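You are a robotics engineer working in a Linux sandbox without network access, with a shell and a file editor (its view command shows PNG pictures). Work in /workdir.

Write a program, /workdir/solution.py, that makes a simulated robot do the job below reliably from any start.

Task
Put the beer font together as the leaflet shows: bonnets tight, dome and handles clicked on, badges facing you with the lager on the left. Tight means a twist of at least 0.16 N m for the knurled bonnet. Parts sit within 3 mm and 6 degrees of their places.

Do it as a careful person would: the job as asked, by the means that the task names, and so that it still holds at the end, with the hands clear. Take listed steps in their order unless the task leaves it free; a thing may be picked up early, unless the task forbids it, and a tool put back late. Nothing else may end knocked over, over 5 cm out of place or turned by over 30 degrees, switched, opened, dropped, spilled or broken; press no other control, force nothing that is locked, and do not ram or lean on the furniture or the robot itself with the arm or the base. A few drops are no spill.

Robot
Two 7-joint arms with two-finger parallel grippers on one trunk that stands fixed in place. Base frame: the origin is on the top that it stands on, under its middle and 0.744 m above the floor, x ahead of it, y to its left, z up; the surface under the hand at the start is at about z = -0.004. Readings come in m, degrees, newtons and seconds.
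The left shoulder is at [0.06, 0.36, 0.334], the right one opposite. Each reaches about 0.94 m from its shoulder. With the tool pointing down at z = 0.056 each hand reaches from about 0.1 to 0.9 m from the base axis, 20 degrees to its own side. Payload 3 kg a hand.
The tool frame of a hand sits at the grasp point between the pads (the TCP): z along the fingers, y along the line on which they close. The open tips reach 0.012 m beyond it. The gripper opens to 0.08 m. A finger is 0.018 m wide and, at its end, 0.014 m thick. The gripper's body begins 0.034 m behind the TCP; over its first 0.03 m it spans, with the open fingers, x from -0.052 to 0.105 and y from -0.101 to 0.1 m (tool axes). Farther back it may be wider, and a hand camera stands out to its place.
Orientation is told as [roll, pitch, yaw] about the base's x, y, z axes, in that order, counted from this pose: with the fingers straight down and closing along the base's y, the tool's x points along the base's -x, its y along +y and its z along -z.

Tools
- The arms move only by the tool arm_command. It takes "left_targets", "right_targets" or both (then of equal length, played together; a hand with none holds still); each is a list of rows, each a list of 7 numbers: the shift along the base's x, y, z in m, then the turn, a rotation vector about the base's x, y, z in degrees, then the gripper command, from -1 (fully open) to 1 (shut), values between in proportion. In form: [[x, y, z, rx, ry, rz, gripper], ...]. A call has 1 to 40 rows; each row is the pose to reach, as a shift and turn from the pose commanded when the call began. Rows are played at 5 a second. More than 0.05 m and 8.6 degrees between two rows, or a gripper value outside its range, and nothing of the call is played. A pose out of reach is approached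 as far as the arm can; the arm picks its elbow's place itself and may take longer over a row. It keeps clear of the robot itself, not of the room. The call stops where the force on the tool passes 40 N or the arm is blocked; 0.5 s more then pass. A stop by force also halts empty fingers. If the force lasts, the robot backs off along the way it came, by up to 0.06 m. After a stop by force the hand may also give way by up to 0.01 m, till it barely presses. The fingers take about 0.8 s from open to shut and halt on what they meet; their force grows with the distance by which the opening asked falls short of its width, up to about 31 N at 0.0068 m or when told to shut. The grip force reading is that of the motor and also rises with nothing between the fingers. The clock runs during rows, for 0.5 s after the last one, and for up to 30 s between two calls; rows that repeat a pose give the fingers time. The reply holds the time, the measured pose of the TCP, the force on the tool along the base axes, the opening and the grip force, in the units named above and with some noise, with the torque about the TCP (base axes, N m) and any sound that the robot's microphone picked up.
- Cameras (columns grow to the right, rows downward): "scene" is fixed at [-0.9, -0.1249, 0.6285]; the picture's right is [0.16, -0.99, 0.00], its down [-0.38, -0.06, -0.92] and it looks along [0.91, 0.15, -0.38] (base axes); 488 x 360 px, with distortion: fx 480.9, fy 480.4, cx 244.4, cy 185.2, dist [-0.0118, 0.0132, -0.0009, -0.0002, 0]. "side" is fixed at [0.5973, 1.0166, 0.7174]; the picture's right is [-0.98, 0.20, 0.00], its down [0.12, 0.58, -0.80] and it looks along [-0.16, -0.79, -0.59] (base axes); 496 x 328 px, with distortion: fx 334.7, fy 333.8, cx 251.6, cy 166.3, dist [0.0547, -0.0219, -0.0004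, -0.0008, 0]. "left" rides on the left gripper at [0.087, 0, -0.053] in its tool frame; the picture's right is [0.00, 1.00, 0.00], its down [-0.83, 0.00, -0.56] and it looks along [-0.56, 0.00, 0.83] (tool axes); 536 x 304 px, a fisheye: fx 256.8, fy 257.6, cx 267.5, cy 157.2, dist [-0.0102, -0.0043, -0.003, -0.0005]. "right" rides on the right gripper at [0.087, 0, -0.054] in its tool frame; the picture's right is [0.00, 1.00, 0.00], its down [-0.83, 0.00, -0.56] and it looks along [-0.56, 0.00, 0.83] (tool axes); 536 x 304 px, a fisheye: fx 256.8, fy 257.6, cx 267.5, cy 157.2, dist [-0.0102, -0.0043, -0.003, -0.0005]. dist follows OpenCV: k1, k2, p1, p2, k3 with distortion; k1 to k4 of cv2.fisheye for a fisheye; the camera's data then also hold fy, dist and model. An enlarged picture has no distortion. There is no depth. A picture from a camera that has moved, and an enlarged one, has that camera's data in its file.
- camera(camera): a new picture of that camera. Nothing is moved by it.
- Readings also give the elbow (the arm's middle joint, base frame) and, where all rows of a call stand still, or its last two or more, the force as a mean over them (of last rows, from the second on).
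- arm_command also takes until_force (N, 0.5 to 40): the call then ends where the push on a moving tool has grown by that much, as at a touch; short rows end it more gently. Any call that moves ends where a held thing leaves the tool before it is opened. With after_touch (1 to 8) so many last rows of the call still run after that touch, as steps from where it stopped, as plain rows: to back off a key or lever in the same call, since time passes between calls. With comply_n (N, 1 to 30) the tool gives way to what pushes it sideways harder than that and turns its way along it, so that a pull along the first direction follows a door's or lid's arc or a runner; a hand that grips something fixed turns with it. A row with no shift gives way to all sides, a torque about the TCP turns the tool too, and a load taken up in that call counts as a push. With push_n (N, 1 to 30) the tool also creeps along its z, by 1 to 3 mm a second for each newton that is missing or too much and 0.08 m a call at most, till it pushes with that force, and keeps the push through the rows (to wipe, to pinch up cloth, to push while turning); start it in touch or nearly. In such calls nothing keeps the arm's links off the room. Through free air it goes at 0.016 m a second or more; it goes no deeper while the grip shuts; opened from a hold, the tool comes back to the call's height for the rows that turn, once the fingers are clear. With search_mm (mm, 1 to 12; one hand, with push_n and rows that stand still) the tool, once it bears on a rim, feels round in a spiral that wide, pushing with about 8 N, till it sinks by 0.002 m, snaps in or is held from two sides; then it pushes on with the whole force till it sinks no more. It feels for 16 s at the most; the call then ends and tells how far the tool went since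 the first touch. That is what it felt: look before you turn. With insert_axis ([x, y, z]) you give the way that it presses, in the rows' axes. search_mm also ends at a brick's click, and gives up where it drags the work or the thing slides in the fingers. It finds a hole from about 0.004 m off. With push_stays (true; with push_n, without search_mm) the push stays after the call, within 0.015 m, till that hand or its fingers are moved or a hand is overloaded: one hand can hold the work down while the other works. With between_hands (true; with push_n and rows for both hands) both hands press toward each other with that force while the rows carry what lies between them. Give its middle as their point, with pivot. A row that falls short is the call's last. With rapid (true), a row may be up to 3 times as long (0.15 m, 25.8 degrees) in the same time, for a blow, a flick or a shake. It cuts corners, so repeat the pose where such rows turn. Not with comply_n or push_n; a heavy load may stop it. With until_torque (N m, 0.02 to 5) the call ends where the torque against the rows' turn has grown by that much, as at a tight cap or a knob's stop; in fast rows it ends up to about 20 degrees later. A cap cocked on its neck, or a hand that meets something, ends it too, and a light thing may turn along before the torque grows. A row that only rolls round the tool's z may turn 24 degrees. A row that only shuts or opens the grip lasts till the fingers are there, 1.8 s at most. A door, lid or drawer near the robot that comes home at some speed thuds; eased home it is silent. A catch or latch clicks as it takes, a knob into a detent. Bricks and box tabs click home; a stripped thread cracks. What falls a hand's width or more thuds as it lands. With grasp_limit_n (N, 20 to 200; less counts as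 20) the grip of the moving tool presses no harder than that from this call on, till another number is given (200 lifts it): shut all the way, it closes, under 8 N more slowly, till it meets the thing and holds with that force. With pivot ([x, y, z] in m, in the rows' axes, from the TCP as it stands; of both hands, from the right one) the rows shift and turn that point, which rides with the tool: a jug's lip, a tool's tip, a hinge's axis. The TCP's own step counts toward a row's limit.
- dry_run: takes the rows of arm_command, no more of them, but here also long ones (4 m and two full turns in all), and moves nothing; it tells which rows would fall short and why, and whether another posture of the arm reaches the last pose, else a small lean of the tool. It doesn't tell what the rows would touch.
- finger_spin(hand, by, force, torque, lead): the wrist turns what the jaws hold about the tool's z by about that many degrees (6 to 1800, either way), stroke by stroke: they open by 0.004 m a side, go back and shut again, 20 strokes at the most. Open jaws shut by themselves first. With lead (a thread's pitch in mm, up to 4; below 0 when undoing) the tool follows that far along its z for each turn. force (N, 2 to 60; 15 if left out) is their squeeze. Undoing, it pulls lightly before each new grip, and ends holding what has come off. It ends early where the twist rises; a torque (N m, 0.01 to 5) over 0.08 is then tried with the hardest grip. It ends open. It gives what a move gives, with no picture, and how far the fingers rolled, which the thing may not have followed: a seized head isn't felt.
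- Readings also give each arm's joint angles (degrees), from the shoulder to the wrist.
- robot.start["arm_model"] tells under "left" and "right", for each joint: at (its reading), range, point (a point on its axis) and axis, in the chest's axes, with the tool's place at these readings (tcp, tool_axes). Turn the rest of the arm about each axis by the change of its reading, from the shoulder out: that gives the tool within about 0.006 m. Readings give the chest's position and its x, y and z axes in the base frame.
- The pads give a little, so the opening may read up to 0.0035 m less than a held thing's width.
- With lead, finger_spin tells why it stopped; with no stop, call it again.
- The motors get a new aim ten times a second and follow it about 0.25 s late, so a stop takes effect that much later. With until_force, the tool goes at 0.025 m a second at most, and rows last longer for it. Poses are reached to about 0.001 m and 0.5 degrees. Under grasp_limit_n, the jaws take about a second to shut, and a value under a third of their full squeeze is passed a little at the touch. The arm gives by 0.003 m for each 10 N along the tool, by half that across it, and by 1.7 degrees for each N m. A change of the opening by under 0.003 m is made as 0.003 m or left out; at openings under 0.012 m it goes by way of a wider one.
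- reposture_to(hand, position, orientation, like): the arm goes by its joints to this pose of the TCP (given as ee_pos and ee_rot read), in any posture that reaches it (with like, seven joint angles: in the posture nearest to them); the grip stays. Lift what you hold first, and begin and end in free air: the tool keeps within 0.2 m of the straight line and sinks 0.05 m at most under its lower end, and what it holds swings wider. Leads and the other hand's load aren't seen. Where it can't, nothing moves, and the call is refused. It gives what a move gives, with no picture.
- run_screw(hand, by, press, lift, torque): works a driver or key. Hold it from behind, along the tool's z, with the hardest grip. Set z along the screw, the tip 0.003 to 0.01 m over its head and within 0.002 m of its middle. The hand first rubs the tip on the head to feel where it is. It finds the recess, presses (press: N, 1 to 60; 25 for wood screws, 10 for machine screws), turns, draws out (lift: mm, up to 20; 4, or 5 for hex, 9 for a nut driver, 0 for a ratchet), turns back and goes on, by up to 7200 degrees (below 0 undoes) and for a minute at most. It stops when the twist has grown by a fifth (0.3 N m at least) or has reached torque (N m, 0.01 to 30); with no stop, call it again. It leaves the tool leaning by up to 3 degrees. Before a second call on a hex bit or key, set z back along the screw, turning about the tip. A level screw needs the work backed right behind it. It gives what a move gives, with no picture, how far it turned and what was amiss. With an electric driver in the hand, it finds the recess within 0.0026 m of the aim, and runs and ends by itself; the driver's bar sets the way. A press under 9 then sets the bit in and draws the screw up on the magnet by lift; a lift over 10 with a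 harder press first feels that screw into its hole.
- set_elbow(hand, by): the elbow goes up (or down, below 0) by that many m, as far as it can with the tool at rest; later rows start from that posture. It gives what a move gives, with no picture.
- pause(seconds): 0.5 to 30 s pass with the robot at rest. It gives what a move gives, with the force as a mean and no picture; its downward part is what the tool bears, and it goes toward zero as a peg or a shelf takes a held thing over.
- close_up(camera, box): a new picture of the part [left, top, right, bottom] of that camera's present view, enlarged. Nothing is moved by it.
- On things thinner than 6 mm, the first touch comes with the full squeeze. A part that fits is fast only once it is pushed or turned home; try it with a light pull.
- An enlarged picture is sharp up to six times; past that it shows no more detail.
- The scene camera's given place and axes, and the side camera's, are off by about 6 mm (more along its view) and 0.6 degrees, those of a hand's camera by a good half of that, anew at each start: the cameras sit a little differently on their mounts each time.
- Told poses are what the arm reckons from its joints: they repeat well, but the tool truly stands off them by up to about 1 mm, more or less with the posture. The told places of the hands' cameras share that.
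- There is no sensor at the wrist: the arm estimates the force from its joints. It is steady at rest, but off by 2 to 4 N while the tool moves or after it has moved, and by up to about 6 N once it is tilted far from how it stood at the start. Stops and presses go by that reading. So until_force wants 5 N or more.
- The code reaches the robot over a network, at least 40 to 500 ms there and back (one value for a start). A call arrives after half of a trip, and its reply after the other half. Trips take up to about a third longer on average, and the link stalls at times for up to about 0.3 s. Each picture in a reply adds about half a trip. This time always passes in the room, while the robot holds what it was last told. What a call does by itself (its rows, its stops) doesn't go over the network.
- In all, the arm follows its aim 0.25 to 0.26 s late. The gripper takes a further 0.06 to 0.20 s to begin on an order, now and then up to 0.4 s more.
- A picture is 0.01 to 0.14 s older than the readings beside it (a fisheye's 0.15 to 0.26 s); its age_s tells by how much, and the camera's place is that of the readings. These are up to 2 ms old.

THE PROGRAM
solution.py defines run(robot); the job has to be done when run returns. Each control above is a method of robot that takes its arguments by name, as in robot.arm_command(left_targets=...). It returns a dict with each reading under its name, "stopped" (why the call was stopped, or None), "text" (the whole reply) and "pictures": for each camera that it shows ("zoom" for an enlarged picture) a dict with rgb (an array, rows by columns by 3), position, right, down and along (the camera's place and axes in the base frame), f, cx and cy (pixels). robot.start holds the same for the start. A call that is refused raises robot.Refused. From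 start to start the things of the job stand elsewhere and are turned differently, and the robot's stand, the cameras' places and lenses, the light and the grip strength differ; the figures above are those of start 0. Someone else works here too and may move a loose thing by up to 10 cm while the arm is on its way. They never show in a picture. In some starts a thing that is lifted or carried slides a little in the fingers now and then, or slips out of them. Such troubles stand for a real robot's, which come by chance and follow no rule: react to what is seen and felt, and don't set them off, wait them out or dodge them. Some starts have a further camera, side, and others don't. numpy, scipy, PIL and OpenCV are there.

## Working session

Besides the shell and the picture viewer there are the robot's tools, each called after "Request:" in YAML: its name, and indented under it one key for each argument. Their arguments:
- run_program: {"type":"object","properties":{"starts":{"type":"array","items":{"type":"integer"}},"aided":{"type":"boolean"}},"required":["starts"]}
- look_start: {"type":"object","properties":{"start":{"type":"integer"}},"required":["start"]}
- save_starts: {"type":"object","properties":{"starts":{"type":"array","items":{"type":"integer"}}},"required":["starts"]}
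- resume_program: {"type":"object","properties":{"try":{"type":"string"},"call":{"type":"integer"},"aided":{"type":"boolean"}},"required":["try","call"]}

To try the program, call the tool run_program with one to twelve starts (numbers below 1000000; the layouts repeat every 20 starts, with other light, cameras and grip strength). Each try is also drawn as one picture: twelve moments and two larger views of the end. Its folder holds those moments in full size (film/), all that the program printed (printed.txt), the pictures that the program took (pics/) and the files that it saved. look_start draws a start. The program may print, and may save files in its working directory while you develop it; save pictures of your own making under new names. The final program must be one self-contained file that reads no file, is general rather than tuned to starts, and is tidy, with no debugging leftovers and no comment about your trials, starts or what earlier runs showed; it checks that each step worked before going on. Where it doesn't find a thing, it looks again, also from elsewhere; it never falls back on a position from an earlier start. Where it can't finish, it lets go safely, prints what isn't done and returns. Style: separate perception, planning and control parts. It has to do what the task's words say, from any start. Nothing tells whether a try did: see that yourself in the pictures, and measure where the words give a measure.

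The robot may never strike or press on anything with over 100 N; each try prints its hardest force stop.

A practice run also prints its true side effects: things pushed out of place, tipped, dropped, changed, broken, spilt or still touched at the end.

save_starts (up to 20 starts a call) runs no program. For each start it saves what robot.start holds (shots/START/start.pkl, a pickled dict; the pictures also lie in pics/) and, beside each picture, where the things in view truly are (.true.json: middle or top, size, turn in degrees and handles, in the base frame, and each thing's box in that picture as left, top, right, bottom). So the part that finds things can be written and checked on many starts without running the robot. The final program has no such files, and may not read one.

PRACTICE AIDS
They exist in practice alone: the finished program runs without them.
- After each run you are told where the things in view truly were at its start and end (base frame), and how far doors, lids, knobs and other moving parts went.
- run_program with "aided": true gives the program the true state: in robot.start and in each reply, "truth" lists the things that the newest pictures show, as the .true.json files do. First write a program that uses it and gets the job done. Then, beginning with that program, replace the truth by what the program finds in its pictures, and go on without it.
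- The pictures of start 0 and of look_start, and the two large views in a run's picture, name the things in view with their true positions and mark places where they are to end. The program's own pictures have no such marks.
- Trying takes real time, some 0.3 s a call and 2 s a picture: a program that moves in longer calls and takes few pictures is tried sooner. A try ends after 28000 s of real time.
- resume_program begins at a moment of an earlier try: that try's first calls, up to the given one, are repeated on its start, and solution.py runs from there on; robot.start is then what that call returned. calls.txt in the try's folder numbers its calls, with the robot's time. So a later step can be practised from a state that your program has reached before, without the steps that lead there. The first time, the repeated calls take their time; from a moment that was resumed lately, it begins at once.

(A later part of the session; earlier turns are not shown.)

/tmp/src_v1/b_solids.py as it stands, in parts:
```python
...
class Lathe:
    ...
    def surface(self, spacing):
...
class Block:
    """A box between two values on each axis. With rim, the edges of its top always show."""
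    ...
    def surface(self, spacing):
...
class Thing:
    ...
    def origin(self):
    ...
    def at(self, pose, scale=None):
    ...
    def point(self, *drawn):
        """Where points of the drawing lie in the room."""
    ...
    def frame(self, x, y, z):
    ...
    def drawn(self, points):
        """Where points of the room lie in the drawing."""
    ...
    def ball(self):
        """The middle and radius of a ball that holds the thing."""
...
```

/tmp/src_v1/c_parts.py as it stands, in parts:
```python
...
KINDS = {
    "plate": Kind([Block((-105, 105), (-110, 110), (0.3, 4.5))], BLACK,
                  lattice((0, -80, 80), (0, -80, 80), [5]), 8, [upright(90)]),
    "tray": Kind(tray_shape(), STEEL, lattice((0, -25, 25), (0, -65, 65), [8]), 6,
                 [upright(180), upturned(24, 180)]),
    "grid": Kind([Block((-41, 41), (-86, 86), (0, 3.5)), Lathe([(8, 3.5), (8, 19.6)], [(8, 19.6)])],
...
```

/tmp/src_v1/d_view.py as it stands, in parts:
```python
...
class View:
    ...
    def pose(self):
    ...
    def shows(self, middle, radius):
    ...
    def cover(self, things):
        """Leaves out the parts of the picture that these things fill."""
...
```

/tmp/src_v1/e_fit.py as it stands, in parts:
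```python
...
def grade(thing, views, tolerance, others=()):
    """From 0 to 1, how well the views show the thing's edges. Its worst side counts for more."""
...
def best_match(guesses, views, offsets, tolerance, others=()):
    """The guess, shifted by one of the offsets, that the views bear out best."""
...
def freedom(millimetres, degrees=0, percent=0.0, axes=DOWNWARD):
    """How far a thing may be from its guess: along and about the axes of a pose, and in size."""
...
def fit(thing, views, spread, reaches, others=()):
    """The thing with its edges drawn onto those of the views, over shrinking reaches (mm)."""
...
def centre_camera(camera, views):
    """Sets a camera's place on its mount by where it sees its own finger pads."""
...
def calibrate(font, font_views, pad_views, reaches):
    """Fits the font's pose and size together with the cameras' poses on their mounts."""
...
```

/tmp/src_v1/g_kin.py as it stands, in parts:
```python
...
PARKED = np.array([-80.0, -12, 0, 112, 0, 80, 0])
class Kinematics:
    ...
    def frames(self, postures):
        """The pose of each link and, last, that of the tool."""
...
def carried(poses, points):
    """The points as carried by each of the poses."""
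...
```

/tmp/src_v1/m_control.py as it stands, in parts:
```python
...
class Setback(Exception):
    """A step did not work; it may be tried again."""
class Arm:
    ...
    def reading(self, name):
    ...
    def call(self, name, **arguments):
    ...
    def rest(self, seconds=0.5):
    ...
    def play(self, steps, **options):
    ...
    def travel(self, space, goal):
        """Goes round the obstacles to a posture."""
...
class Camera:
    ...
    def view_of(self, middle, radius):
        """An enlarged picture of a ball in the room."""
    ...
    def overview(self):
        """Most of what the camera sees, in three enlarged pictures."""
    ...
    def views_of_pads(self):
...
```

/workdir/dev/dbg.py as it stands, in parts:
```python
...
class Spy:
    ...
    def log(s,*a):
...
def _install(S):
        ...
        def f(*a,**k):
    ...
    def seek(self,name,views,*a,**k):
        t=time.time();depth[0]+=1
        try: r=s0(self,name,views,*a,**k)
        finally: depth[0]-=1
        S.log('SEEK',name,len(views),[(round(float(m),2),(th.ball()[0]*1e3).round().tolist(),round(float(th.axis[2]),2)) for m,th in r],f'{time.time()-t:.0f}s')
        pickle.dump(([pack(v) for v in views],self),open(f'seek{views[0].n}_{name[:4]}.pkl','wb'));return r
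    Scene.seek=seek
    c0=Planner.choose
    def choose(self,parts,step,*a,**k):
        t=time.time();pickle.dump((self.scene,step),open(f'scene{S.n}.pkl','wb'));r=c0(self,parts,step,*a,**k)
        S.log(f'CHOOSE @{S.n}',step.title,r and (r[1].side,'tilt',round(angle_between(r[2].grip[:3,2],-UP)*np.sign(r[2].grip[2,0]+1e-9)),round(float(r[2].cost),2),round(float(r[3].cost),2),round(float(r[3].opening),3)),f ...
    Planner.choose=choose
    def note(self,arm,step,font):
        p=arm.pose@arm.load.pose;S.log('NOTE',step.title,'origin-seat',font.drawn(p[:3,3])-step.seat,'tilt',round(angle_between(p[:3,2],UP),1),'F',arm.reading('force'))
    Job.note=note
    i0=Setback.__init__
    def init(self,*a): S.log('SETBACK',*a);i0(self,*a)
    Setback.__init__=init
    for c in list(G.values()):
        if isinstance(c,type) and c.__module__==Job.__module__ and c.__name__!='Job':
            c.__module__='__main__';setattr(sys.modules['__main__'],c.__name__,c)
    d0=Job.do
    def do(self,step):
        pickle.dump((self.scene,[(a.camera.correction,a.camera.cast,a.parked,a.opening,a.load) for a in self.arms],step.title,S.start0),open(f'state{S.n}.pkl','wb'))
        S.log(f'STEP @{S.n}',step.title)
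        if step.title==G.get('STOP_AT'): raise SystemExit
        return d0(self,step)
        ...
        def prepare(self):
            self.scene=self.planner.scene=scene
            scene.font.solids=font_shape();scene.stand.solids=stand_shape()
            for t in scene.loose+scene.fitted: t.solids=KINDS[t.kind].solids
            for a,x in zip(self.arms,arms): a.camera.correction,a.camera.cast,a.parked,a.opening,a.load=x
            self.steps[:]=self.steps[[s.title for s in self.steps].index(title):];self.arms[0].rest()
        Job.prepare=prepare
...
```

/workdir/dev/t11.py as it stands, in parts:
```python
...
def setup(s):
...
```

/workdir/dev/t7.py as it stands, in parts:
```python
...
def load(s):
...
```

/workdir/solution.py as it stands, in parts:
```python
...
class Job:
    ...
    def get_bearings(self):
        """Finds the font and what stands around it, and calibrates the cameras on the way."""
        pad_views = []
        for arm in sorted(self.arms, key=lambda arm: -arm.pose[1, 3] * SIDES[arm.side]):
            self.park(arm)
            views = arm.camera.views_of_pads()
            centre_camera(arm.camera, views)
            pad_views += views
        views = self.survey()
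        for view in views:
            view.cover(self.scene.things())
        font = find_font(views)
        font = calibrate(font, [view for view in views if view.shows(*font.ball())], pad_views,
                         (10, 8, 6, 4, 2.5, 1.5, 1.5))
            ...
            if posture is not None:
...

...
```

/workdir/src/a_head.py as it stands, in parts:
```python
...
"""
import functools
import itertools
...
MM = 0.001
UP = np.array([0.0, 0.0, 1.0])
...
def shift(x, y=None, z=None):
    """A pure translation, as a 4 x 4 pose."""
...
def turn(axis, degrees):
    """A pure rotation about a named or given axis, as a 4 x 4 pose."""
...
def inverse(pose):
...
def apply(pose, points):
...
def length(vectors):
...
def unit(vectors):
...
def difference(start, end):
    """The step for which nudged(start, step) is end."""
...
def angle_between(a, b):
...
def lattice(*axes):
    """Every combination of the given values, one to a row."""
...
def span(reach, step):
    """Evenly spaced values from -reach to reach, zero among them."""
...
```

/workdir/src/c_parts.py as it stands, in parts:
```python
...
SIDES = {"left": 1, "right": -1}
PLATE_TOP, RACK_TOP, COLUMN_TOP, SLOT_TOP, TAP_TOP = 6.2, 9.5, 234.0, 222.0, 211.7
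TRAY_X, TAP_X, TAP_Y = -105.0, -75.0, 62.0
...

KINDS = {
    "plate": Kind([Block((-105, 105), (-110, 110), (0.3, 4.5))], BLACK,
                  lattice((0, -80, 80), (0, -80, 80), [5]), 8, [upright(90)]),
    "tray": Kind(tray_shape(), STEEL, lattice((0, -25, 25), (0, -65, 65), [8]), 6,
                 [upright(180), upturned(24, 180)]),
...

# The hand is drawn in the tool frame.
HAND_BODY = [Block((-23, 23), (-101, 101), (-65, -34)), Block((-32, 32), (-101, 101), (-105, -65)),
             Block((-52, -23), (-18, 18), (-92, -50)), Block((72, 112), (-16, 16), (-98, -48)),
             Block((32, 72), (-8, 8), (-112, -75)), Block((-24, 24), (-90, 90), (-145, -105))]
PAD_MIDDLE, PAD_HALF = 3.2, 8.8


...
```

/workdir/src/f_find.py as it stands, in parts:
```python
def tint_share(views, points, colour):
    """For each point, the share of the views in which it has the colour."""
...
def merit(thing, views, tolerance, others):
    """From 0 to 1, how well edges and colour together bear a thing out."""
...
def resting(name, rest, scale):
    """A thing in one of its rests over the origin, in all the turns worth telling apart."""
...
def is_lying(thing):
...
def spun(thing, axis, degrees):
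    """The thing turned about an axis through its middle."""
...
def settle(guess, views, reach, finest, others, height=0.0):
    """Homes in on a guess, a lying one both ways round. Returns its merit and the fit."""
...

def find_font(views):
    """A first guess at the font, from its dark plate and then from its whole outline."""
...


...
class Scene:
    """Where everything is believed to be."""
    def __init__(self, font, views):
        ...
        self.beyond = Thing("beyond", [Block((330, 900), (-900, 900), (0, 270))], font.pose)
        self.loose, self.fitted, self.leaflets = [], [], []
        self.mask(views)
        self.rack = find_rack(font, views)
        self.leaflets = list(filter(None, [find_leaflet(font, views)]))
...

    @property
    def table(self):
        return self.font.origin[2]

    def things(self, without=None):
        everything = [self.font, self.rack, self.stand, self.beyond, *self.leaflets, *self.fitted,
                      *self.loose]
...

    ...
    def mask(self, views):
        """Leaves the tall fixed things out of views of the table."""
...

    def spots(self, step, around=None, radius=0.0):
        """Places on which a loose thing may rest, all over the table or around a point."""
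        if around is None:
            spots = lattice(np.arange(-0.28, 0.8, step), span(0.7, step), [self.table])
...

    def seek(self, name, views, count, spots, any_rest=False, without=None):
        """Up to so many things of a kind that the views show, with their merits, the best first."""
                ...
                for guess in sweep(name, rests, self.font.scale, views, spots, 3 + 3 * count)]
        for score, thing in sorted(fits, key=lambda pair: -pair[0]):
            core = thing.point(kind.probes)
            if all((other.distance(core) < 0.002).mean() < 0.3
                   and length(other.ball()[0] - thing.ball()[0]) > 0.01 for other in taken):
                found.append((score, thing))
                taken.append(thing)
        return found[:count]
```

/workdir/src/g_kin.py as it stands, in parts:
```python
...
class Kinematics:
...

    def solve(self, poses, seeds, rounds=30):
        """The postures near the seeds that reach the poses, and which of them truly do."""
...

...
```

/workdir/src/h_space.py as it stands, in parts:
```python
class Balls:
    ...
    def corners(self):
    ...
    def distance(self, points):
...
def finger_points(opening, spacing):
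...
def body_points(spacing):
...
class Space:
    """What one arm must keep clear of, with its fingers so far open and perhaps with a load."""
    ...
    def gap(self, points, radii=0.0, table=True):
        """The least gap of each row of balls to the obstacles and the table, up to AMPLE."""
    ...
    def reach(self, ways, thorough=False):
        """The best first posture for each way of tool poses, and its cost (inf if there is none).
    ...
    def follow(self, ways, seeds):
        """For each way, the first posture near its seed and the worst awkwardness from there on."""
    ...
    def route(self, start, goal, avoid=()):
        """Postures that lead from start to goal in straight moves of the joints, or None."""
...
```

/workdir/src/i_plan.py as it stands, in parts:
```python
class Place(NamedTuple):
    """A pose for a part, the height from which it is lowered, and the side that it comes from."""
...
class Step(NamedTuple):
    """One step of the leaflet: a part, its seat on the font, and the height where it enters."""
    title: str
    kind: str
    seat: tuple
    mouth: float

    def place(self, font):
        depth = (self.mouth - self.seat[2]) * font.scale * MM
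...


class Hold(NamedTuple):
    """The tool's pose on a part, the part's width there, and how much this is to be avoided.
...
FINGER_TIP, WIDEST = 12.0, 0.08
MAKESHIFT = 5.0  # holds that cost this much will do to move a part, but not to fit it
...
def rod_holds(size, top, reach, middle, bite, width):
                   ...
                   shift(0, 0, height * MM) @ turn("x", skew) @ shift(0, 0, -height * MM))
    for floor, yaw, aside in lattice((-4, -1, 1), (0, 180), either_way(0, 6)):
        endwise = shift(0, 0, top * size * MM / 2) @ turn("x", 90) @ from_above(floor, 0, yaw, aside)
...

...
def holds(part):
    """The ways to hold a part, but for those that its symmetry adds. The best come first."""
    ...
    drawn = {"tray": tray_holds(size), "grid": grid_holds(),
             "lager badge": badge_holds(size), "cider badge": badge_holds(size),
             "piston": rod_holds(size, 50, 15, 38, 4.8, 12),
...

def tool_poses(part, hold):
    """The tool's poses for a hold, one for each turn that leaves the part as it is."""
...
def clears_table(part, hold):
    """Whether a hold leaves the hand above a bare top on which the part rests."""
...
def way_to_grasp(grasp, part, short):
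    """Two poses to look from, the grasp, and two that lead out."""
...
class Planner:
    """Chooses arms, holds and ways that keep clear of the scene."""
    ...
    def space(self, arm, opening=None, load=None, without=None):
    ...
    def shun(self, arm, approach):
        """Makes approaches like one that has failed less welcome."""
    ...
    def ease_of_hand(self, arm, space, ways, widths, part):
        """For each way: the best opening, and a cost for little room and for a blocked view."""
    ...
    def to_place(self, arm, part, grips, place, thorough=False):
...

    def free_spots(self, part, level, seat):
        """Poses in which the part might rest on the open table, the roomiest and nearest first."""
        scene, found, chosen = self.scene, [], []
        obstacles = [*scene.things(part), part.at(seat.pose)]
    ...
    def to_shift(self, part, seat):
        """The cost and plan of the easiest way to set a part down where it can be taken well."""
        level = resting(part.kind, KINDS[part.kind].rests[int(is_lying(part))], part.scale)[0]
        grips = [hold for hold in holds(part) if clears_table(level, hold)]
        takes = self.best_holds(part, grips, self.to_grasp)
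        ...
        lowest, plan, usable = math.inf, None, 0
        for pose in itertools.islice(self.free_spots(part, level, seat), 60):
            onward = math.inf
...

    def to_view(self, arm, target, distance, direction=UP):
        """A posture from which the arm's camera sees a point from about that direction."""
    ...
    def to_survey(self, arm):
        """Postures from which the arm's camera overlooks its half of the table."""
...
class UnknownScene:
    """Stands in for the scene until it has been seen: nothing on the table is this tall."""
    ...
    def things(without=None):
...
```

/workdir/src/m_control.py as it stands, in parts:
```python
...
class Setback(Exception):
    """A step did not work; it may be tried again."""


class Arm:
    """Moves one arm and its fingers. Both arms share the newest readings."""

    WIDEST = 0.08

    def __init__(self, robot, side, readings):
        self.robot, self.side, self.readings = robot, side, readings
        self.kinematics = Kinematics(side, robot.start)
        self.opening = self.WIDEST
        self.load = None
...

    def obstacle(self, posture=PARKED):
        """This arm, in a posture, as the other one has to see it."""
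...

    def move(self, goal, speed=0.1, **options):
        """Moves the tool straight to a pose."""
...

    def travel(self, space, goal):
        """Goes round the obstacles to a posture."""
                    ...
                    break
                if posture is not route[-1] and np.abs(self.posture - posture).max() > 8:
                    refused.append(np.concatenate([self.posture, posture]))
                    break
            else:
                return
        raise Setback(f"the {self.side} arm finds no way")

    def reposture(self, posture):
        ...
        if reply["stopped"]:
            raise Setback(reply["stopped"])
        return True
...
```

```bash
cd /workdir/dev && python3 - <<'E'
from t11 import *
S,P=setup(10);p=[t for t in S.loose if t.kind=='piston' and is_lying(t)][0];f=S.font
B=body_points(.014);R=[];level = resting(p.kind, KINDS[p.kind].rests[1], p.scale)[0]
sp=[P.space(a,without=p) for a in P.arms]
for h in holds(p):
    if h.width<.05: continue
    F=finger_points(h.width+.004,.005)
    for g in tool_poses(p,h):
        z=g[:3,2]@f.pose[:3,:3]
        if not .4<z[0]<.6 or z[2]>0 or g[2,0]>0: continue
        if f.distance(apply(g,F)).min()<.0005: continue
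        W=way_to_grasp(g,p,True)
        print(h.cost,z.round(2),(sp[0].gap(carried(W,F))*1e3).round(1),(sp[0].gap(carried(W,B))*1e3).round(1),[s.reach(W[None],True)[1] for s in sp],[s.reach(W[None,2:3],True)[1] for s in sp],clears_table(level,h))
E
```

```text
7.75 [ 0.49 -0.13 -0.86] [40.  26.7  0.8  6.8 32.7] [ 9.6  8.7 10.2  7.4  6.9] [array([0.435]), array([0.396])] [array([0.507]), array([0.406])] True
7.75 [ 0.41 -0.12 -0.9 ] [40.  28.6  1.5  7.5 34.6] [ 0.9  2.1 12.7  6.7  0. ] [array([0.935]), array([0.902])] [array([0.916]), array([0.878])] True
7.85 [ 0.56 -0.13 -0.82] [39.4 26.4  1.9  7.9 32.4] [12.4 12.4  0.9  6.9  9.3] [array([0.423]), array([1.022])] [array([0.627]), array([1.048])] True
7.85 [ 0.49 -0.13 -0.86] [40.  27.9  2.   8.  33.9] [ 4.2  4.4 11.5  5.7  1.8] [array([0.679]), array([0.646])] [array([0.726]), array([0.652])] True
7.85 [ 0.41 -0.12 -0.9 ] [40.  29.3  2.2  8.2 35.3] [ 0.6  0.5 12.1  7.8  0.1] [array([1.276]), array([1.274])] [array([1.261]), array([1.245])] True
8.35 [ 0.56 -0.13 -0.82] [40.  28.   3.5  9.5 34. ] [12.1 12.9  2.6  8.6  8.8] [array([0.387]), array([0.956])] [array([0.569]), array([0.983])] True
8.35 [ 0.49 -0.13 -0.86] [40.  29.7  3.8  9.8 35.7] [5.  3.5 9.9 3.9 2.5] [array([0.634]), array([0.599])] [array([0.663]), array([0.605])] True
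8.35 [ 0.41 -0.12 -0.9 ] [40.  31.1  4.  10.  37.1] [ 0.8  0.4 11.1  6.   0. ] [array([1.225]), array([1.225])] [array([1.208]), array([1.197])] True
```

```bash
cd /workdir && python3 - <<'E'
p='src/c_parts.py';s=open(p).read()
a=s.index("HAND_BODY = ");b=s.index("PAD_MIDDLE, PAD_HALF")
s=s[:a]+'''HAND_BODY = [Block((-23, 23), (-101, 101), (-65, -34)), Block((-32, 32), (-101, 101), (-105, -65)),
             Block((-24, 24), (-90, 90), (-145, -105)), Block((-52, -23), (-18, 18), (-92, -50)),
             Block((32, 72), (-8, 8), (-112, -75)), Block((72, 112), (-16, 16), (-98, -64)),
             Block((72, 105), (-16, 16), (-64, -48))]
'''+s[b:]
open(p,'w').write(s)
E
sed -i 's/(0, 180), either_way(0, 6))/(0, 180), either_way(0, 3, 6))/' src/i_plan.py; cd dev; python3 t11.py 10
```

```text
10: BLOCK piston 16.2; tray l t-30 1.8+0.9+1.1 4s; grid l t-18 0.7+0.8+0.5 2s; seal r t10 1.2+1.6+0.5 4s; seal l t-10 1.2+1.4+0.5 5s; pist l t90 2.1+0.3+0.3 3s; bonn l t0 0.0+2.1+1.2 1s; dome l t-10 1.2+0.7+0.2 1s; hand l t60 2.8+2.4+0.0 31s; 
```

```bash
cd /workdir && python3 - <<'E'
p='src/m_control.py';s=open(p).read()
s=s.replace("    WIDEST = 0.08\n\n","").replace("self.WIDEST","WIDEST")
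s=s.replace('"""A step did not work; it may be tried again."""','"""Something did not work; the step may be tried again."""')
a=s.index("    def move(");b=s.index("    def travel(")
s=s[:a]+'''    def push(self, goal, speed, force=None):
        """Moves the tool straight toward a pose, until it is there or meets that force."""
        step = difference(self.pose, goal)
        count = min(math.ceil(max(length(step[:3]) / (speed * 0.2), length(step[3:]) / 0.1, 1)), 40)
        return self.play([step * (k + 1) / count for k in range(count)],
                         **({"until_force": force} if force else {}))

    def miss(self, goal):
        return length(difference(self.pose, goal) * np.repeat([1, 0.05], 3))

    def move(self, goal, speed=0.06, force=None, within=0.002):
        """Moves the tool straight to a pose, through what should be free air."""
        for _ in range(3):
            if self.miss(goal) < within:
                return
            stopped = self.push(goal, speed, force)["stopped"]
            if stopped:
                raise Setback(stopped)
        if self.miss(goal) > 0.003:
            raise Setback(f"the {self.side} arm falls short")

    def set_opening(self, opening):
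        self.opening = opening
        return self.play([np.zeros(6)] * 3)

'''+s[b:]
s=s.replace('''    def obstacle(self''','''    @property
    def held(self):
        """The load, where it is in the room."""
        return self.load.at(self.pose @ self.load.pose)

    def obstacle(self''')
s+='''class Rig:
    """Both arms. One works at a time, while the other is parked."""

    def __init__(self, robot):
        readings = dict(robot.start)
        self.arms = [Arm(robot, side, readings) for side in SIDES]
        self.planner = Planner(UnknownScene(), self.arms)

    @property
    def scene(self):
        return self.planner.scene

    def nearest_first(self):
        return sorted(self.arms, key=lambda arm: arm.parked)

    def go(self, arm, posture):
        for other in self.arms:
            if other is not arm:
                self.park(other)
        arm.parked = False
        arm.travel(self.planner.space(arm, load=arm.load), posture)

    def park(self, arm):
        if not arm.parked:
            others = [other.obstacle(other.posture) for other in self.arms if other is not arm]
            arm.travel(Space(arm.kinematics, self.scene.things() + others, self.scene.table,
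                             arm.width, arm.load), PARKED)
            arm.parked = True


'''
s=s.replace('''                if posture is not route[-1] and np.abs(self.posture - posture).max() > 8:
                    refused.append(np.concatenate([self.posture, posture]))
''','''                if posture is not route[-1] and self.kinematics.apart(self.posture, posture) > 0.03:
                    refused.append(np.concatenate([self.posture, posture]))
''')
open(p,'w').write(s)
p='src/g_kin.py';s=open(p).read()
s=s.replace('''    def solve(''','''    def apart(self, one, other):
        """How far any part of the arm above the shoulder is from itself in two postures."""
        balls = self.balls(self.frames([one, other]))[:, self.ball_link >= 2]
        return length(balls[0] - balls[1]).max()

    def solve(''')
open(p,'w').write(s)

p='src/i_plan.py';s=open(p).read()
s=s.replace('''    """One step of the leaflet: a part, its seat on the font, and the height where it enters."""
''','''    """One step of the leaflet: a part and its seat in the font's drawing.

    Above the height of mouth the part is in free air; below that of snag it has found its way in.
    """
''').replace("    mouth: float\n","    mouth: float\n    snag: float\n")
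s=s.replace('''    def to_view(''','''    def adjusted(self, plan, seen):
        """A plan's approach, moved to where its part is now seen; None if that won't do."""
        approach, tools = plan.approach, tool_poses(seen, plan.hold)
        steps = np.array([difference(approach.poses[2], tool) for tool in tools])
        changes = length(steps * np.repeat([1, 0.03], 3))
        ways = tools[:, None] @ inverse(approach.poses[2]) @ approach.poses
        near = np.flatnonzero(changes < 0.02)
        space = self.space(plan.arm, without=seen)
        openings, costs = self.ease_of_hand(plan.arm, space, ways[near],
                                            np.full(len(near), plan.hold.width), seen)
        costs += 100 * changes[near] + space.follow(ways[near][:, 1:],
                                                    np.tile(plan.arm.posture, (len(near), 1)))[1]
        if np.isfinite(costs).any():
            return approach._replace(poses=ways[near[costs.argmin()]],
                                     opening=openings[costs.argmin()])
        return approach._replace(poses=ways[changes.argmin()]) if changes.min() < 0.003 else None

    def to_set_down(self, arm, wanted, seat):
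        """The place and approach for an arm's load: the wanted place, or else any that is free."""
        part = arm.load.at(wanted.pose)
        others = map(Place, itertools.islice(self.free_spots(part, seat), 60))
        for place in itertools.chain([wanted], others):
            approach = self.to_place(arm, part, [present_hold(arm)], place, place is wanted)[0]
            if approach.cost < math.inf:
                break
        return place, approach

    def to_view(''')
s=s.replace('''def tool_poses(''','''def present_hold(arm):
    return Hold(inverse(arm.load.pose), arm.width + 0.0015)


def on_level(part):
    """A part as it would rest on a bare top, over the origin."""
    return resting(part.kind, KINDS[part.kind].rests[int(is_lying(part))], part.scale)[0]


def tool_poses(''')
s=s.replace("def free_spots(self, part, level, seat):","def free_spots(self, part, seat):").replace("scene, found, chosen = self.scene, [], []","scene, level, found, chosen = self.scene, on_level(part), [], []")
s=s.replace('''        level = resting(part.kind, KINDS[part.kind].rests[int(is_lying(part))], part.scale)[0]
        grips = [hold for hold in holds(part) if clears_table(level, hold)]''','''        grips = [hold for hold in holds(part) if clears_table(on_level(part), hold)]''').replace("self.free_spots(part, level, seat)","self.free_spots(part, seat)")
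open(p,'w').write(s)

p='src/f_find.py';s=open(p).read()
s=s.replace('''def find_font(''','''def find_in_hand(held, views):
    """A held part as the hand's own camera shows it, with its grade. It may have slid."""
    tool = views[0].tool
    steady = fit(held, views, freedom((0.5, 1, 0.7), (2, 0.3, 2), 1.5, tool), (2, 1.2, 0.7, 0.4))
    downhill = unit(tool[:3, 1] * tool[2, 1] - UP)
    offsets = lattice(np.arange(-8, 17) * MM, span(0.002, 0.001)) @ [
        downhill, np.cross(downhill, tool[:3, 1])]
    guesses = [steady.at(tool @ turn("y", angle) @ inverse(tool) @ held.pose, held.scale)
               for angle in span(24, 4)]
    slid = fit(best_match(guesses, views, offsets, 0.0007), views,
               freedom(1, (2, 2, 2), 1, tool), (1.2, 0.7, 0.4))
    grades = [grade(thing, views, 0.0004) for thing in (steady, slid)]
    return (grades[1], slid) if grades[1] > grades[0] + 0.08 else (grades[0], steady)


def find_seated(part, views, others):
    """A part as it sits at or over its seat, with its grade."""
    offsets = lattice(span(0.004, 0.001), span(0.004, 0.001), np.arange(-2, 26) * MM)
    fits = [fit(guess, views, freedom(2, 4), (2, 1.2, 0.7, 0.4), others)
            for guess in (part, best_match([part], views, offsets, 0.0008, others))]
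    grades = [grade(thing, views, 0.0004, others) for thing in fits]
    return (grades[1], fits[1]) if grades[1] > grades[0] + 0.08 else (grades[0], fits[0])


def find_font(''')
s=s.replace('''        self.loose, self.fitted, self.leaflets = [], [], []
''','''        self.loose, self.fitted, self.leaflets = [], [], []
        self.mislaid, self.disproved = [], []
''')
s=s.replace('''        for score, thing in sorted(fits, key=lambda pair: -pair[0]):
''','''        fits = [(score * 0.75 ** sum(length(ghost.ball()[0] - thing.ball()[0]) < 0.015
                                     for ghost in self.disproved), thing) for score, thing in fits]
        for score, thing in sorted(fits, key=lambda pair: -pair[0]):
''')
s=s.replace('''                found.append((score, thing))
''','''                found.append((score, self.facing(thing) if name.endswith("badge") else thing))
''')
s=s.replace('''    def seek(self''','''    def facing(self, badge):
        return badge if badge.pose[:3, 0] @ self.font.pose[:3, 0] > 0 else spun(badge, badge.axis, 180)

    def seek(self''')
open(p,'w').write(s)
E
cat > src/n_scout.py <<'E'
# ======================================================================================
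# The job
# ======================================================================================

class Scout:
    """Takes the cameras round to find out where things are."""

    LIKELY, POSSIBLE = 0.32, 0.2

    def __init__(self, rig):
        self.rig, self.planner = rig, rig.planner

    def survey(self):
        views = []
        for arm in self.rig.nearest_first():
            for posture in self.planner.to_survey(arm):
                with contextlib.suppress(Setback):
                    self.rig.go(arm, posture)
                    views += arm.camera.overview()
        return views

    def look_at(self, arm, middles, radius, direction):
        """Views of balls in the room, from about that direction; none if the arm can't."""
        posture = self.planner.to_view(arm, np.mean(middles, 0), 0.34, direction)
        with contextlib.suppress(Setback):
            if posture is not None:
                self.rig.go(arm, posture)
                return [arm.camera.view_of(middle, radius) for middle in middles]
        return []

    def get_bearings(self):
        """Finds the font and what stands around it, and calibrates the cameras on the way."""
        rig, pad_views = self.rig, []
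        for arm in sorted(rig.arms, key=lambda arm: -arm.pose[1, 3] * SIDES[arm.side]):
            rig.park(arm)
            views = arm.camera.views_of_pads()
            centre_camera(arm.camera, views)
            pad_views += views
        views = self.survey()
        for view in views:
            view.cover(rig.scene.things())
        font = find_font(views)
        font = calibrate(font, [view for view in views if view.shows(*font.ball())], pad_views,
                         (10, 8, 6, 4, 2.5, 1.5, 1.5))
        self.planner.scene = Scene(font, views)
        for arm in rig.nearest_first():
            views += self.look_at(arm, font.point(lattice((-115, -5), (-55, 55), [0])), 0.085,
                                  font.pose[:3, :3] @ (-0.35, 0.6 * SIDES[arm.side], 1))
        rig.scene.mask(views)
        return views

    def take_stock(self, names):
        """Gets its bearings and finds as many of the named parts as show from afar."""
        views = self.get_bearings()
        scene = self.rig.scene
        for name in sorted(set(names), key=list(KINDS).index):
            found = scene.seek(name, views, names.count(name), scene.spots(KINDS[name].grain))
            scene.loose += [thing for score, thing in found if score > self.POSSIBLE]
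        scene.ground += [thing.origin for thing in scene.loose]

    def seek_around(self, name, place, radius=0.14):
        """Looks closely at the table around a place, from two sides."""
        scene, views = self.rig.scene, []
        place = np.array([*place[:2], scene.table])
        middles = place + lattice((-0.5, 0.5), (-0.5, 0.5), [0]) * radius
        outward = unit((place - scene.font.origin) * [1, 1, 0])
        for lean in (-0.35, 0.35):
            direction = UP + 0.2 * outward + lean * np.cross(UP, outward)
            arms = sorted(self.rig.arms, key=lambda arm: 0.3 * arm.parked - place[1] * SIDES[arm.side])
            views += (self.look_at(arms[0], middles, 0.7 * radius, direction)
                      or self.look_at(arms[1], middles, 0.7 * radius, direction))
        scene.mask(views)
        return scene.seek(name, views, 1, scene.spots(KINDS[name].grain, place, radius), True)

    def seek_all_over(self, name):
        scene, views = self.rig.scene, self.survey()
        scene.mask(views)
        return scene.seek(name, views, 1, scene.spots(KINDS[name].grain), True)

    def find(self, name, last_place=None):
        """Looks for a part: where it last was, then all over from afar, then closely."""
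        scene, found = self.rig.scene, []
        centre = scene.font.origin if last_place is None else last_place
        places = sorted(lattice((0.07, 0.3, 0.53), span(0.46, 0.23), [0]),
                        key=lambda place: length(place - centre))
        searches = [functools.partial(self.seek_around, name, place) for place in [centre, *places]]
        searches.insert(1, functools.partial(self.seek_all_over, name))
        for search in searches:
            found = sorted(found + search(), key=lambda pair: -pair[0])
            if found and found[0][0] > self.LIKELY:
                break
        if not found or found[0][0] < self.POSSIBLE:
            raise Impasse(f"no {name} is to be found")
        scene.loose.append(found[0][1])


E
cat > src/o_fitter.py <<'E'
class Handler:
    """Takes parts up and sets them down."""

    TOUCH, BUMP = 7, 12

    def __init__(self, rig):
        self.rig, self.planner, self.scene = rig, rig.planner, rig.scene

    @contextlib.contextmanager
    def visit(self, arm, approach):
        """Brings an arm to the start of an approach, and back out if something there goes wrong."""
        if approach.cost == math.inf:
            raise Setback(f"the {arm.side} arm has no room")
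        arrived = False
        try:
            self.rig.go(arm, approach.posture)
            arrived = True
            yield
        except Obstruction:
            self.planner.shun(arm, approach)
            raise
        finally:
            if arrived and length(arm.pose[:3, 3] - approach.poses[2, :3, 3]) < 0.028:
                arm.push(approach.poses[1], 0.05)

    def look_in(self, arm, approach, middle, radius):
        """Two views of a ball in the room, taken on the way in."""
        views = []
        for pose in approach.poses[:2]:
            arm.move(pose, force=self.BUMP)
            views.append(arm.camera.view_of(middle, radius))
            views[-1].hand += [arm.held] if arm.load else []
        return views

    def inspect(self, plan):
        """Looks closely at a plan's part, and returns it as it is seen."""
        scene, part = self.scene, plan.part
        middle, radius = part.ball()
        views = self.look_in(plan.arm, plan.approach, middle, radius + 0.01)
        others = scene.near(part, views)
        score, seen = settle(part, views, 4 * KINDS[part.kind].grain, 0.4, others)
        scene.loose.remove(part)
        if min(score, merit(seen, views[-1:], 0.0003, others)) < 0.27:
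            scene.disproved.append(part)
            scene.mislaid.append(part)
            raise Setback(f"the {part.kind} is not where it was")
        scene.loose.append(seen)
        return seen

    def take(self, plan):
        """Takes a part up, and returns it as it lay."""
        arm = plan.arm
        arm.set_opening(plan.approach.opening)
        with self.visit(arm, plan.approach):
            seen = self.inspect(plan)
            approach = self.planner.adjusted(plan, seen)
            if approach is None:
                raise Setback(f"the {seen.kind} lies otherwise than it seemed")
            self.grasp(arm, seen, plan.hold, approach)
            for pose in approach.poses[3:]:
                arm.move(pose, 0.05)
        self.check_load(arm)
        return seen

    def grasp(self, arm, part, hold, approach):
        near, grasp = approach.poses[1:3]
        if approach.opening != arm.opening:
            arm.set_opening(approach.opening)
        arm.move(near, within=0.0005)
        if arm.push(grasp, 0.025, self.TOUCH)["stopped"]:
            if arm.miss(grasp) > 0.002:
                raise Obstruction("the fingers meet something")
            arm.push(shift(0.001 * UP) @ arm.pose, 0.025)
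        else:
            arm.move(grasp, within=0.0004)
        slack = apply(inverse(arm.pose), grasp[:3, 3]) * [1, 0, 1]
        arm.set_opening(hold.width - 0.0025 if part.kind == "seal" else 0.0)
        widths = (hold.width * 0.3 if hold.cost >= MAKESHIFT else hold.width * 0.85 - 0.0015,
                  hold.width * 1.1 + 0.0015)
        if not widths[0] < arm.width < widths[1]:
            arm.set_opening(approach.opening)
            raise Setback(f"the fingers did not close on the {part.kind}")
        self.scene.loose.remove(part)
        arm.load = part.at(shift(slack) @ inverse(hold.grip))

    def check_load(self, arm):
        """Looks at how the load sits in the fingers, and notes where it was lost if it is gone."""
        middle, radius = arm.held.ball()
        view = arm.camera.view_of(middle, radius + 0.008)
        score, seen = find_in_hand(arm.held, [view])
        kind = KINDS[seen.kind]
        if arm.width < 0.001 or (arm.opening > 0 and
                                 tint_share([view], seen.point(kind.probes), kind.colour).max() < 0.3):
            self.scene.mislaid.append(arm.held)
            arm.load = None
            raise Setback(f"the {seen.kind} has slipped out of the fingers")
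        if score > 0.2:
            arm.load = arm.load.at(inverse(view.tool) @ seen.pose)

    def let_go(self, arm, approach, part):
        """Opens the fingers and withdraws. Returns two views of the part, taken on the way out."""
        arm.set_opening(approach.opening)
        arm.load = None
        views, (middle, radius) = [], part.ball()
        for pose in shift(arm.pose[:3, 3] - approach.poses[2, :3, 3]) @ approach.poses[3:]:
            arm.move(pose, 0.05)
            views.append(arm.camera.view_of(middle, radius + 0.01))
        return views

    def set_down(self, arm, wanted, seat):
        """Sets the load down at the wanted place, or else where there is room."""
        place, approach = self.planner.to_set_down(arm, wanted, seat)
        with self.visit(arm, approach):
            arm.move(approach.poses[1], force=self.BUMP)
            self.check_load(arm)
            drop = arm.held.surface(0.01)[:, 2].min() - arm.load.at(place.pose).surface(0.01)[:, 2].min()
            extra = 0.0005 if arm.load.kind == "seal" else 0.006
            arm.push(shift(-(drop + extra) * UP) @ arm.pose, 0.015, self.TOUCH)
            part = arm.load.at(place.pose)
            self.scene.loose.append(part)
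            self.let_go(arm, approach, part)


class Fitter(Handler):
    """Puts parts on their seats and makes them fast."""

    FIRM = 32
    TIGHT = 0.25

    def install(self, arm, step):
        scene, part = self.scene, arm.load
        approach = self.planner.to_place(arm, part, [present_hold(arm)], step.place(scene.font),
                                         thorough=True)[0]
        with self.visit(arm, approach):
            font = self.sight_seat(arm, step, approach)
            seat = approach.poses[2] @ part.pose
            seat[:3, 3] = font.point(step.seat)
            if not any(self.enter(arm, step, font, seat) for _ in range(2)):
                raise Obstruction(f"the {step.title} does not go in")
            fast = self.fasten(arm, step)
            part = part.at(seat)
            views = self.let_go(arm, approach, part)
        score, seen = find_seated(part, views, [font, *scene.fitted])
        scene.fitted.append(part.at(scene.font.frame(*step.seat)))
        return fast

    def sight_seat(self, arm, step, approach):
        """The font, placed by what the arm's own camera sees of it around a seat."""
        font = self.scene.font
        middle = font.point(*step.seat[:2], (step.mouth + step.snag) / 2)
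        views = self.look_in(arm, approach, middle, min(arm.load.ball()[1], 0.1) + 0.015)
        return fit(font, views, freedom(1.5, 0.05), (2.5, 1.5, 0.8, 0.5), self.scene.fitted)

    def enter(self, arm, step, font, seat):
        """Lowers the load into its seat, feeling for the way if need be. Says if it went in."""
        self.check_load(arm)
        seated = seat @ inverse(arm.load.pose)
        hover = shift(((step.mouth - step.seat[2]) * font.scale + 4) * MM * UP) @ seated
        arm.move(hover, force=self.BUMP, within=0.0003)
        if step.kind == "seal":
            arm.push(seated, 0.01, self.TOUCH)
            return True
        force = self.FIRM if step.kind == "piston" else self.TOUCH
        for feel in (False, True):
            if feel:
                arm.play([np.zeros(6)] * 3, push_n=10, search_mm=4, insert_axis=[0, 0, -1])
            arm.push(shift((seated[2, 3] - arm.pose[2, 3] - 0.012) * UP) @ arm.pose, 0.012, force)
            if font.drawn(arm.held.origin)[2] < step.snag:
                return True
        arm.move(shift(0.02 * UP) @ hover, 0.03)
        return False

    def fasten(self, arm, step):
        """Screws or clicks the load home. Says whether it was felt or heard to get there."""
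        if step.kind == "bonnet":
            return self.screw(arm)
        if step.kind in ("dome", "handle"):
            return "heard" in arm.push(shift(-0.018 * UP) @ arm.pose, 0.008, self.FIRM)
        return True

    def screw(self, arm):
        """Runs the bonnet down, then twists it once more to measure that it is tight."""
        start = arm.pose
        for _ in range(3):
            if arm.call("finger_spin", hand=arm.side, by=1800, force=15, torque=self.TIGHT,
                        lead=1.5)["stopped"]:
                break
        arm.opening = arm.width
        arm.move(shift(arm.pose[:3, 3] - start[:3, 3]) @ start)
        arm.set_opening(0.0)
        slack = arm.reading("moment")[2]
        arm.play([np.radians([0, 0, 0, 0, 0, -degrees]) for degrees in range(1, 31)],
                 until_torque=self.TIGHT)
        return arm.reading("moment")[2] - slack > 0.2


E
cat > src/p_job.py <<'E'
def leaflet_steps():
    steps = [Step("drip tray", "tray", (TRAY_X, 0, 7), 11, 9.5),
             Step("drip grid", "grid", (TRAY_X, 0, 23), 31, 27.5)]
    for side, sign in SIDES.items():
        steps += [Step(f"{side} {kind}", kind, (TAP_X, sign * TAP_Y, height), mouth, snag)
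                  for kind, height, mouth, snag in (("seal", TAP_TOP - 3, TAP_TOP, TAP_TOP),
                                                    ("piston", 195, 219, 204),
                                                    ("bonnet", 202.8, 245, 216))]
    steps.append(Step("dome", "dome", (0, 0, 226.5), COLUMN_TOP, 232.3))
    steps += [Step(kind, kind, (0, SIDES[side] * TAP_Y, 210.5), SLOT_TOP, 215)
              for kind, side in (("lager badge", "left"), ("cider badge", "right"))]
    steps += [Step(f"{side} handle", "handle", (TAP_X, sign * TAP_Y, 228), 245, 238)
              for side, sign in SIDES.items()]
    return steps


class Job:
    """Works through the leaflet."""

    ATTEMPTS = 12

    def __init__(self, robot):
        self.rig = Rig(robot)
        self.scout = Scout(self.rig)
        self.steps = leaflet_steps()
        self.fitter = None

    def prepare(self):
        self.scout.take_stock([step.kind for step in self.steps])
        self.fitter = Fitter(self.rig)

    def seat_of(self, part):
        return next(step for step in self.steps if step.kind == part.kind).place(self.rig.scene.font)

    def next_plan(self, step):
        """What to move next for a step: its part, or first another one that is in the way."""
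        scene, planner = self.rig.scene, self.rig.planner
        while scene.mislaid:
            part = scene.mislaid.pop()
            self.scout.find(part.kind, part.ball()[0])
        if all(part.kind != step.kind for part in scene.loose):
            self.scout.find(step.kind)
        parts = [part for part in scene.loose if part.kind == step.kind]
        seated = parts[0].at(step.place(scene.font).pose)
        plans = itertools.chain(
            (planner.to_shift(other, self.seat_of(other))[1] for other in scene.beside(seated, 0.006)),
            map(planner.choose, [parts], [step]),
            (planner.to_shift(other, self.seat_of(other))[1] for other in scene.beside(parts[0], 0.06)))
        plan = next(filter(None, plans), None)
        if plan is None:
            raise Impasse(f"the {step.kind} is out of reach")
        return plan

    def attempt(self, step):
        """Moves one part. Says whether the step is done by that."""
        plan, fitter = self.next_plan(step), self.fitter
        arm, seat = plan.arm, self.seat_of(plan.part)
        try:
            fitter.take(plan)
            if plan.stopover:
                fitter.set_down(arm, plan.stopover, seat)
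                return False
            fitter.install(arm, step)
            return True
        except Setback:
            if arm.load:
                fitter.check_load(arm)
                fitter.set_down(arm, Place(plan.part.pose), seat)
            raise

    def do(self, step):
        for _ in range(self.ATTEMPTS):
            try:
                if self.attempt(step):
                    return
            except Setback as setback:
                print(f"{step.title}: {setback}")
        raise Impasse(f"the {step.title} has failed too often")

    def run(self):
        try:
            self.prepare()
            while self.steps:
                self.do(self.steps[0])
                print(f"{self.steps.pop(0).title}: done")
        except Impasse as impasse:
            print(f"Stopped, as {impasse}. Not done:", ", ".join(step.title for step in self.steps))
        for arm in self.rig.arms:
            self.rig.park(arm)


def run(robot):
    Job(robot).run()
E
python3 - <<'E'
import re
p='/workdir/src/a_head.py';s=open(p).read()
s=s.replace("import functools","import contextlib\nimport functools");open(p,'w').write(s)
p='/workdir/src/m_control.py';s=open(p).read()
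s=s.replace('''class Arm:''','''class Obstruction(Setback):
    """An arm did not get where it was to go; it had better try another way."""


class Impasse(Exception):
    """The job cannot go on."""


class Arm:''').replace('raise Setback(stopped)','raise Obstruction(stopped)').replace('raise Setback(f"the {self.side} arm','raise Obstruction(f"the {self.side} arm').replace('raise Setback(reply','raise Obstruction(reply')
open(p,'w').write(s)
p='/workdir/src/f_find.py';s=open(p).read()
s=s.replace('''    def spots(self, step, around=None, radius=0.0):
        """Places on which a loose thing may rest, all over the table or around a point."""
''','''    def beside(self, part, distance):
        """The loose parts of other kinds that come so near to this one, the nearest first."""
        gaps = {other: part.distance(other.surface(0.005)).min() for other in self.loose
                if other.kind != part.kind}
        return sorted((other for other in gaps if gaps[other] < distance), key=gaps.get)

    def spots(self, grain, around=None, radius=0.0):
        """Places on which a loose thing may rest, all over the table or around a point."""
        step = 1.25 * grain
''')
open(p,'w').write(s)
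p='/workdir/src/c_parts.py';s=open(p).read()
a=s.index('    "tray": Kind');b=s.index("}\n\n# The hand")
E=re.split(r'(?m)^(?=    ")',s[a:b]);D={e.split('"')[1]:e for e in E if e}
s=s[:a]+''.join(D[k] for k in ("grid", "tray", "dome", "lager badge", "cider badge", "seal", "bonnet", "piston", "handle"))+s[b:]
s=s.replace("KINDS = {","# Things are sought in this order, so that the plainer ones keep their places from the others.\nKINDS = {")
open(p,'w').write(s)

p='/workdir/dev/dbg.py';s=open(p).read()
a=s.index("    def note(");b=s.index("    i0=Setback")
s=s[:a]+'''    def after(cls,name,fn):
        f0=getattr(cls,name)
        def f(self,*a,**k):
            r=f0(self,*a,**k);fn(r,self,*a);return r
        setattr(cls,name,f)
    def true(kind,near):
        c=[x for x in S.truth if kind in x['name']]
        return min(c,key=lambda x:length(x['centre']-near)) if c else None
    def cmp(th):
        m=th.point(th.drawn(th.corners()).min(0)/2+th.drawn(th.corners()).max(0)/2);x=true(th.kind,m)
        return '' if not x else f"true-belief {((x['centre']-m)*1e3).round(1)} tilt {x.get('tilt',0)}/{angle_between(th.axis,UP):.0f}"
    after(Fitter,'enter',lambda r,self,arm,step,font,seat:S.log('ENTER',step.title,r,font.drawn(arm.held.origin)-step.seat,cmp(arm.held)))
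    after(Fitter,'fasten',lambda r,self,arm,step,*a:S.log('FASTEN',step.title,r))
    after(Handler,'check_load',lambda r,self,arm:S.log('LOAD',cmp(arm.held)))
    after(Handler,'let_go',lambda r,self,arm,ap,part:S.log('LEFT',part.kind,cmp(part)))
    after(Planner,'to_shift',lambda r,self,part,seat:S.log('SHIFT',part.kind,r[0],r[1] and (r[1].arm.side,r[1].hold.cost,r[1].stopover.pose[:3,3].round(3))))
'''+s[b:]
s=s.replace("pickle.dump((self.scene,[(a.camera.correction,a.camera.cast,a.parked,a.opening,a.load) for a in self.arms]","pickle.dump((self.rig.scene,[(a.camera.correction,a.camera.cast,a.parked,a.opening,a.load) for a in self.rig.arms]")
s=s.replace("self.scene=self.planner.scene=scene","self.rig.planner.scene=scene;self.fitter=Fitter(self.rig)").replace("zip(self.arms,arms)","zip(self.rig.arms,arms)").replace("self.arms[0].rest()","self.rig.arms[0].rest()")
s=s.replace("f'seek{views[0].n}_","f'seek{S.n}_")
open(p,'w').write(s)
E
dev/build.sh dev/dbg.py
```

```text
(no output)
```

Request:
run_program:
  starts: [2]
  aided: true

```text
start 2: the program ran to its end; ended at 1200 s after 730 calls; force stops 0; side effects: none; picture: runs/017_start2/film.png
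truly, at the start (base frame, m): steel drip tray middle [0.254, 0.193, 0.006], turned 29.0 degrees; black drip grid middle [0.077, -0.166, 0.004], turned -147.0 degrees; red seat seal middle [0.249, -0.138, -0.002], turned -51.0 degrees; white piston middle [0.494, -0.423, 0.02], turned -18.0 degrees; yellow lager badge middle [0.332, -0.225, 0.035], turned -97.0 degrees; red seat seal middle [0.151, -0.051, -0.002], turned 80.0 degrees; white piston middle [0.38, -0.462, 0.02], turned -117.0 degrees; green cider badge middle [0.319, -0.331, 0.035], turned -97.0 degrees; knurled bonnet middle [0.407, 0.155, 0.002], turned 32.0 degrees; black tap handle middle [0.381, -0.204, 0.017], turned 97.0 degrees; knurled bonnet middle [0.416, 0.246, 0.002], turned 171.0 degrees; black tap handle middle [0.458, -0.262, 0.011], turned -56.0 degrees; copper dome cap middle [0.395, 0.364, 0.009], turned -143.0 degrees; font leaflet middle [0.623, 0.321, 0.125], turned -98.0 degrees
truly, at the end (base frame, m): steel drip tray middle [0.307, -0.004, 0.013], turned -97.0 degrees; black drip grid middle [0.307, -0.003, 0.029], turned 83.0 degrees; red seat seal middle [0.347, 0.058, 0.198], turned 26.0 degrees; white piston middle [0.347, 0.058, 0.23], turned 95.0 degrees; yellow lager badge middle [0.332, -0.225, 0.035], turned -97.0 degrees; red seat seal middle [0.331, -0.074, 0.201], turned -93.0 degrees; white piston middle [0.333, -0.074, 0.233], turned -40.0 degrees; green cider badge middle [0.319, -0.331, 0.035], turned -97.0 degrees; knurled bonnet middle [0.407, 0.155, 0.002], turned 32.0 degrees; black tap handle middle [0.381, -0.204, 0.017], turned 97.0 degrees; knurled bonnet middle [0.347, 0.059, 0.219], turned -32.0 degrees; black tap handle middle [0.458, -0.262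, 0.011], turned -56.0 degrees; copper dome cap middle [0.395, 0.364, 0.009], turned -143.0 degrees
drip tray: the tray is not where it was
drip tray: done
drip grid: done
left seal: the seal has slipped out of the fingers
left seal: the fingers did not close on the seal
left seal: done
left piston: done
left bonnet: done
right seal: done
right piston: the piston has slipped out of the fingers
right piston: done
right bonnet: the bonnet is not where it was
right bonnet: the bonnet is not where it was
Stopped, as the bonnet is out of reach. Not done: right bonnet, dome, lager badge, cider badge, left handle, right handle
```

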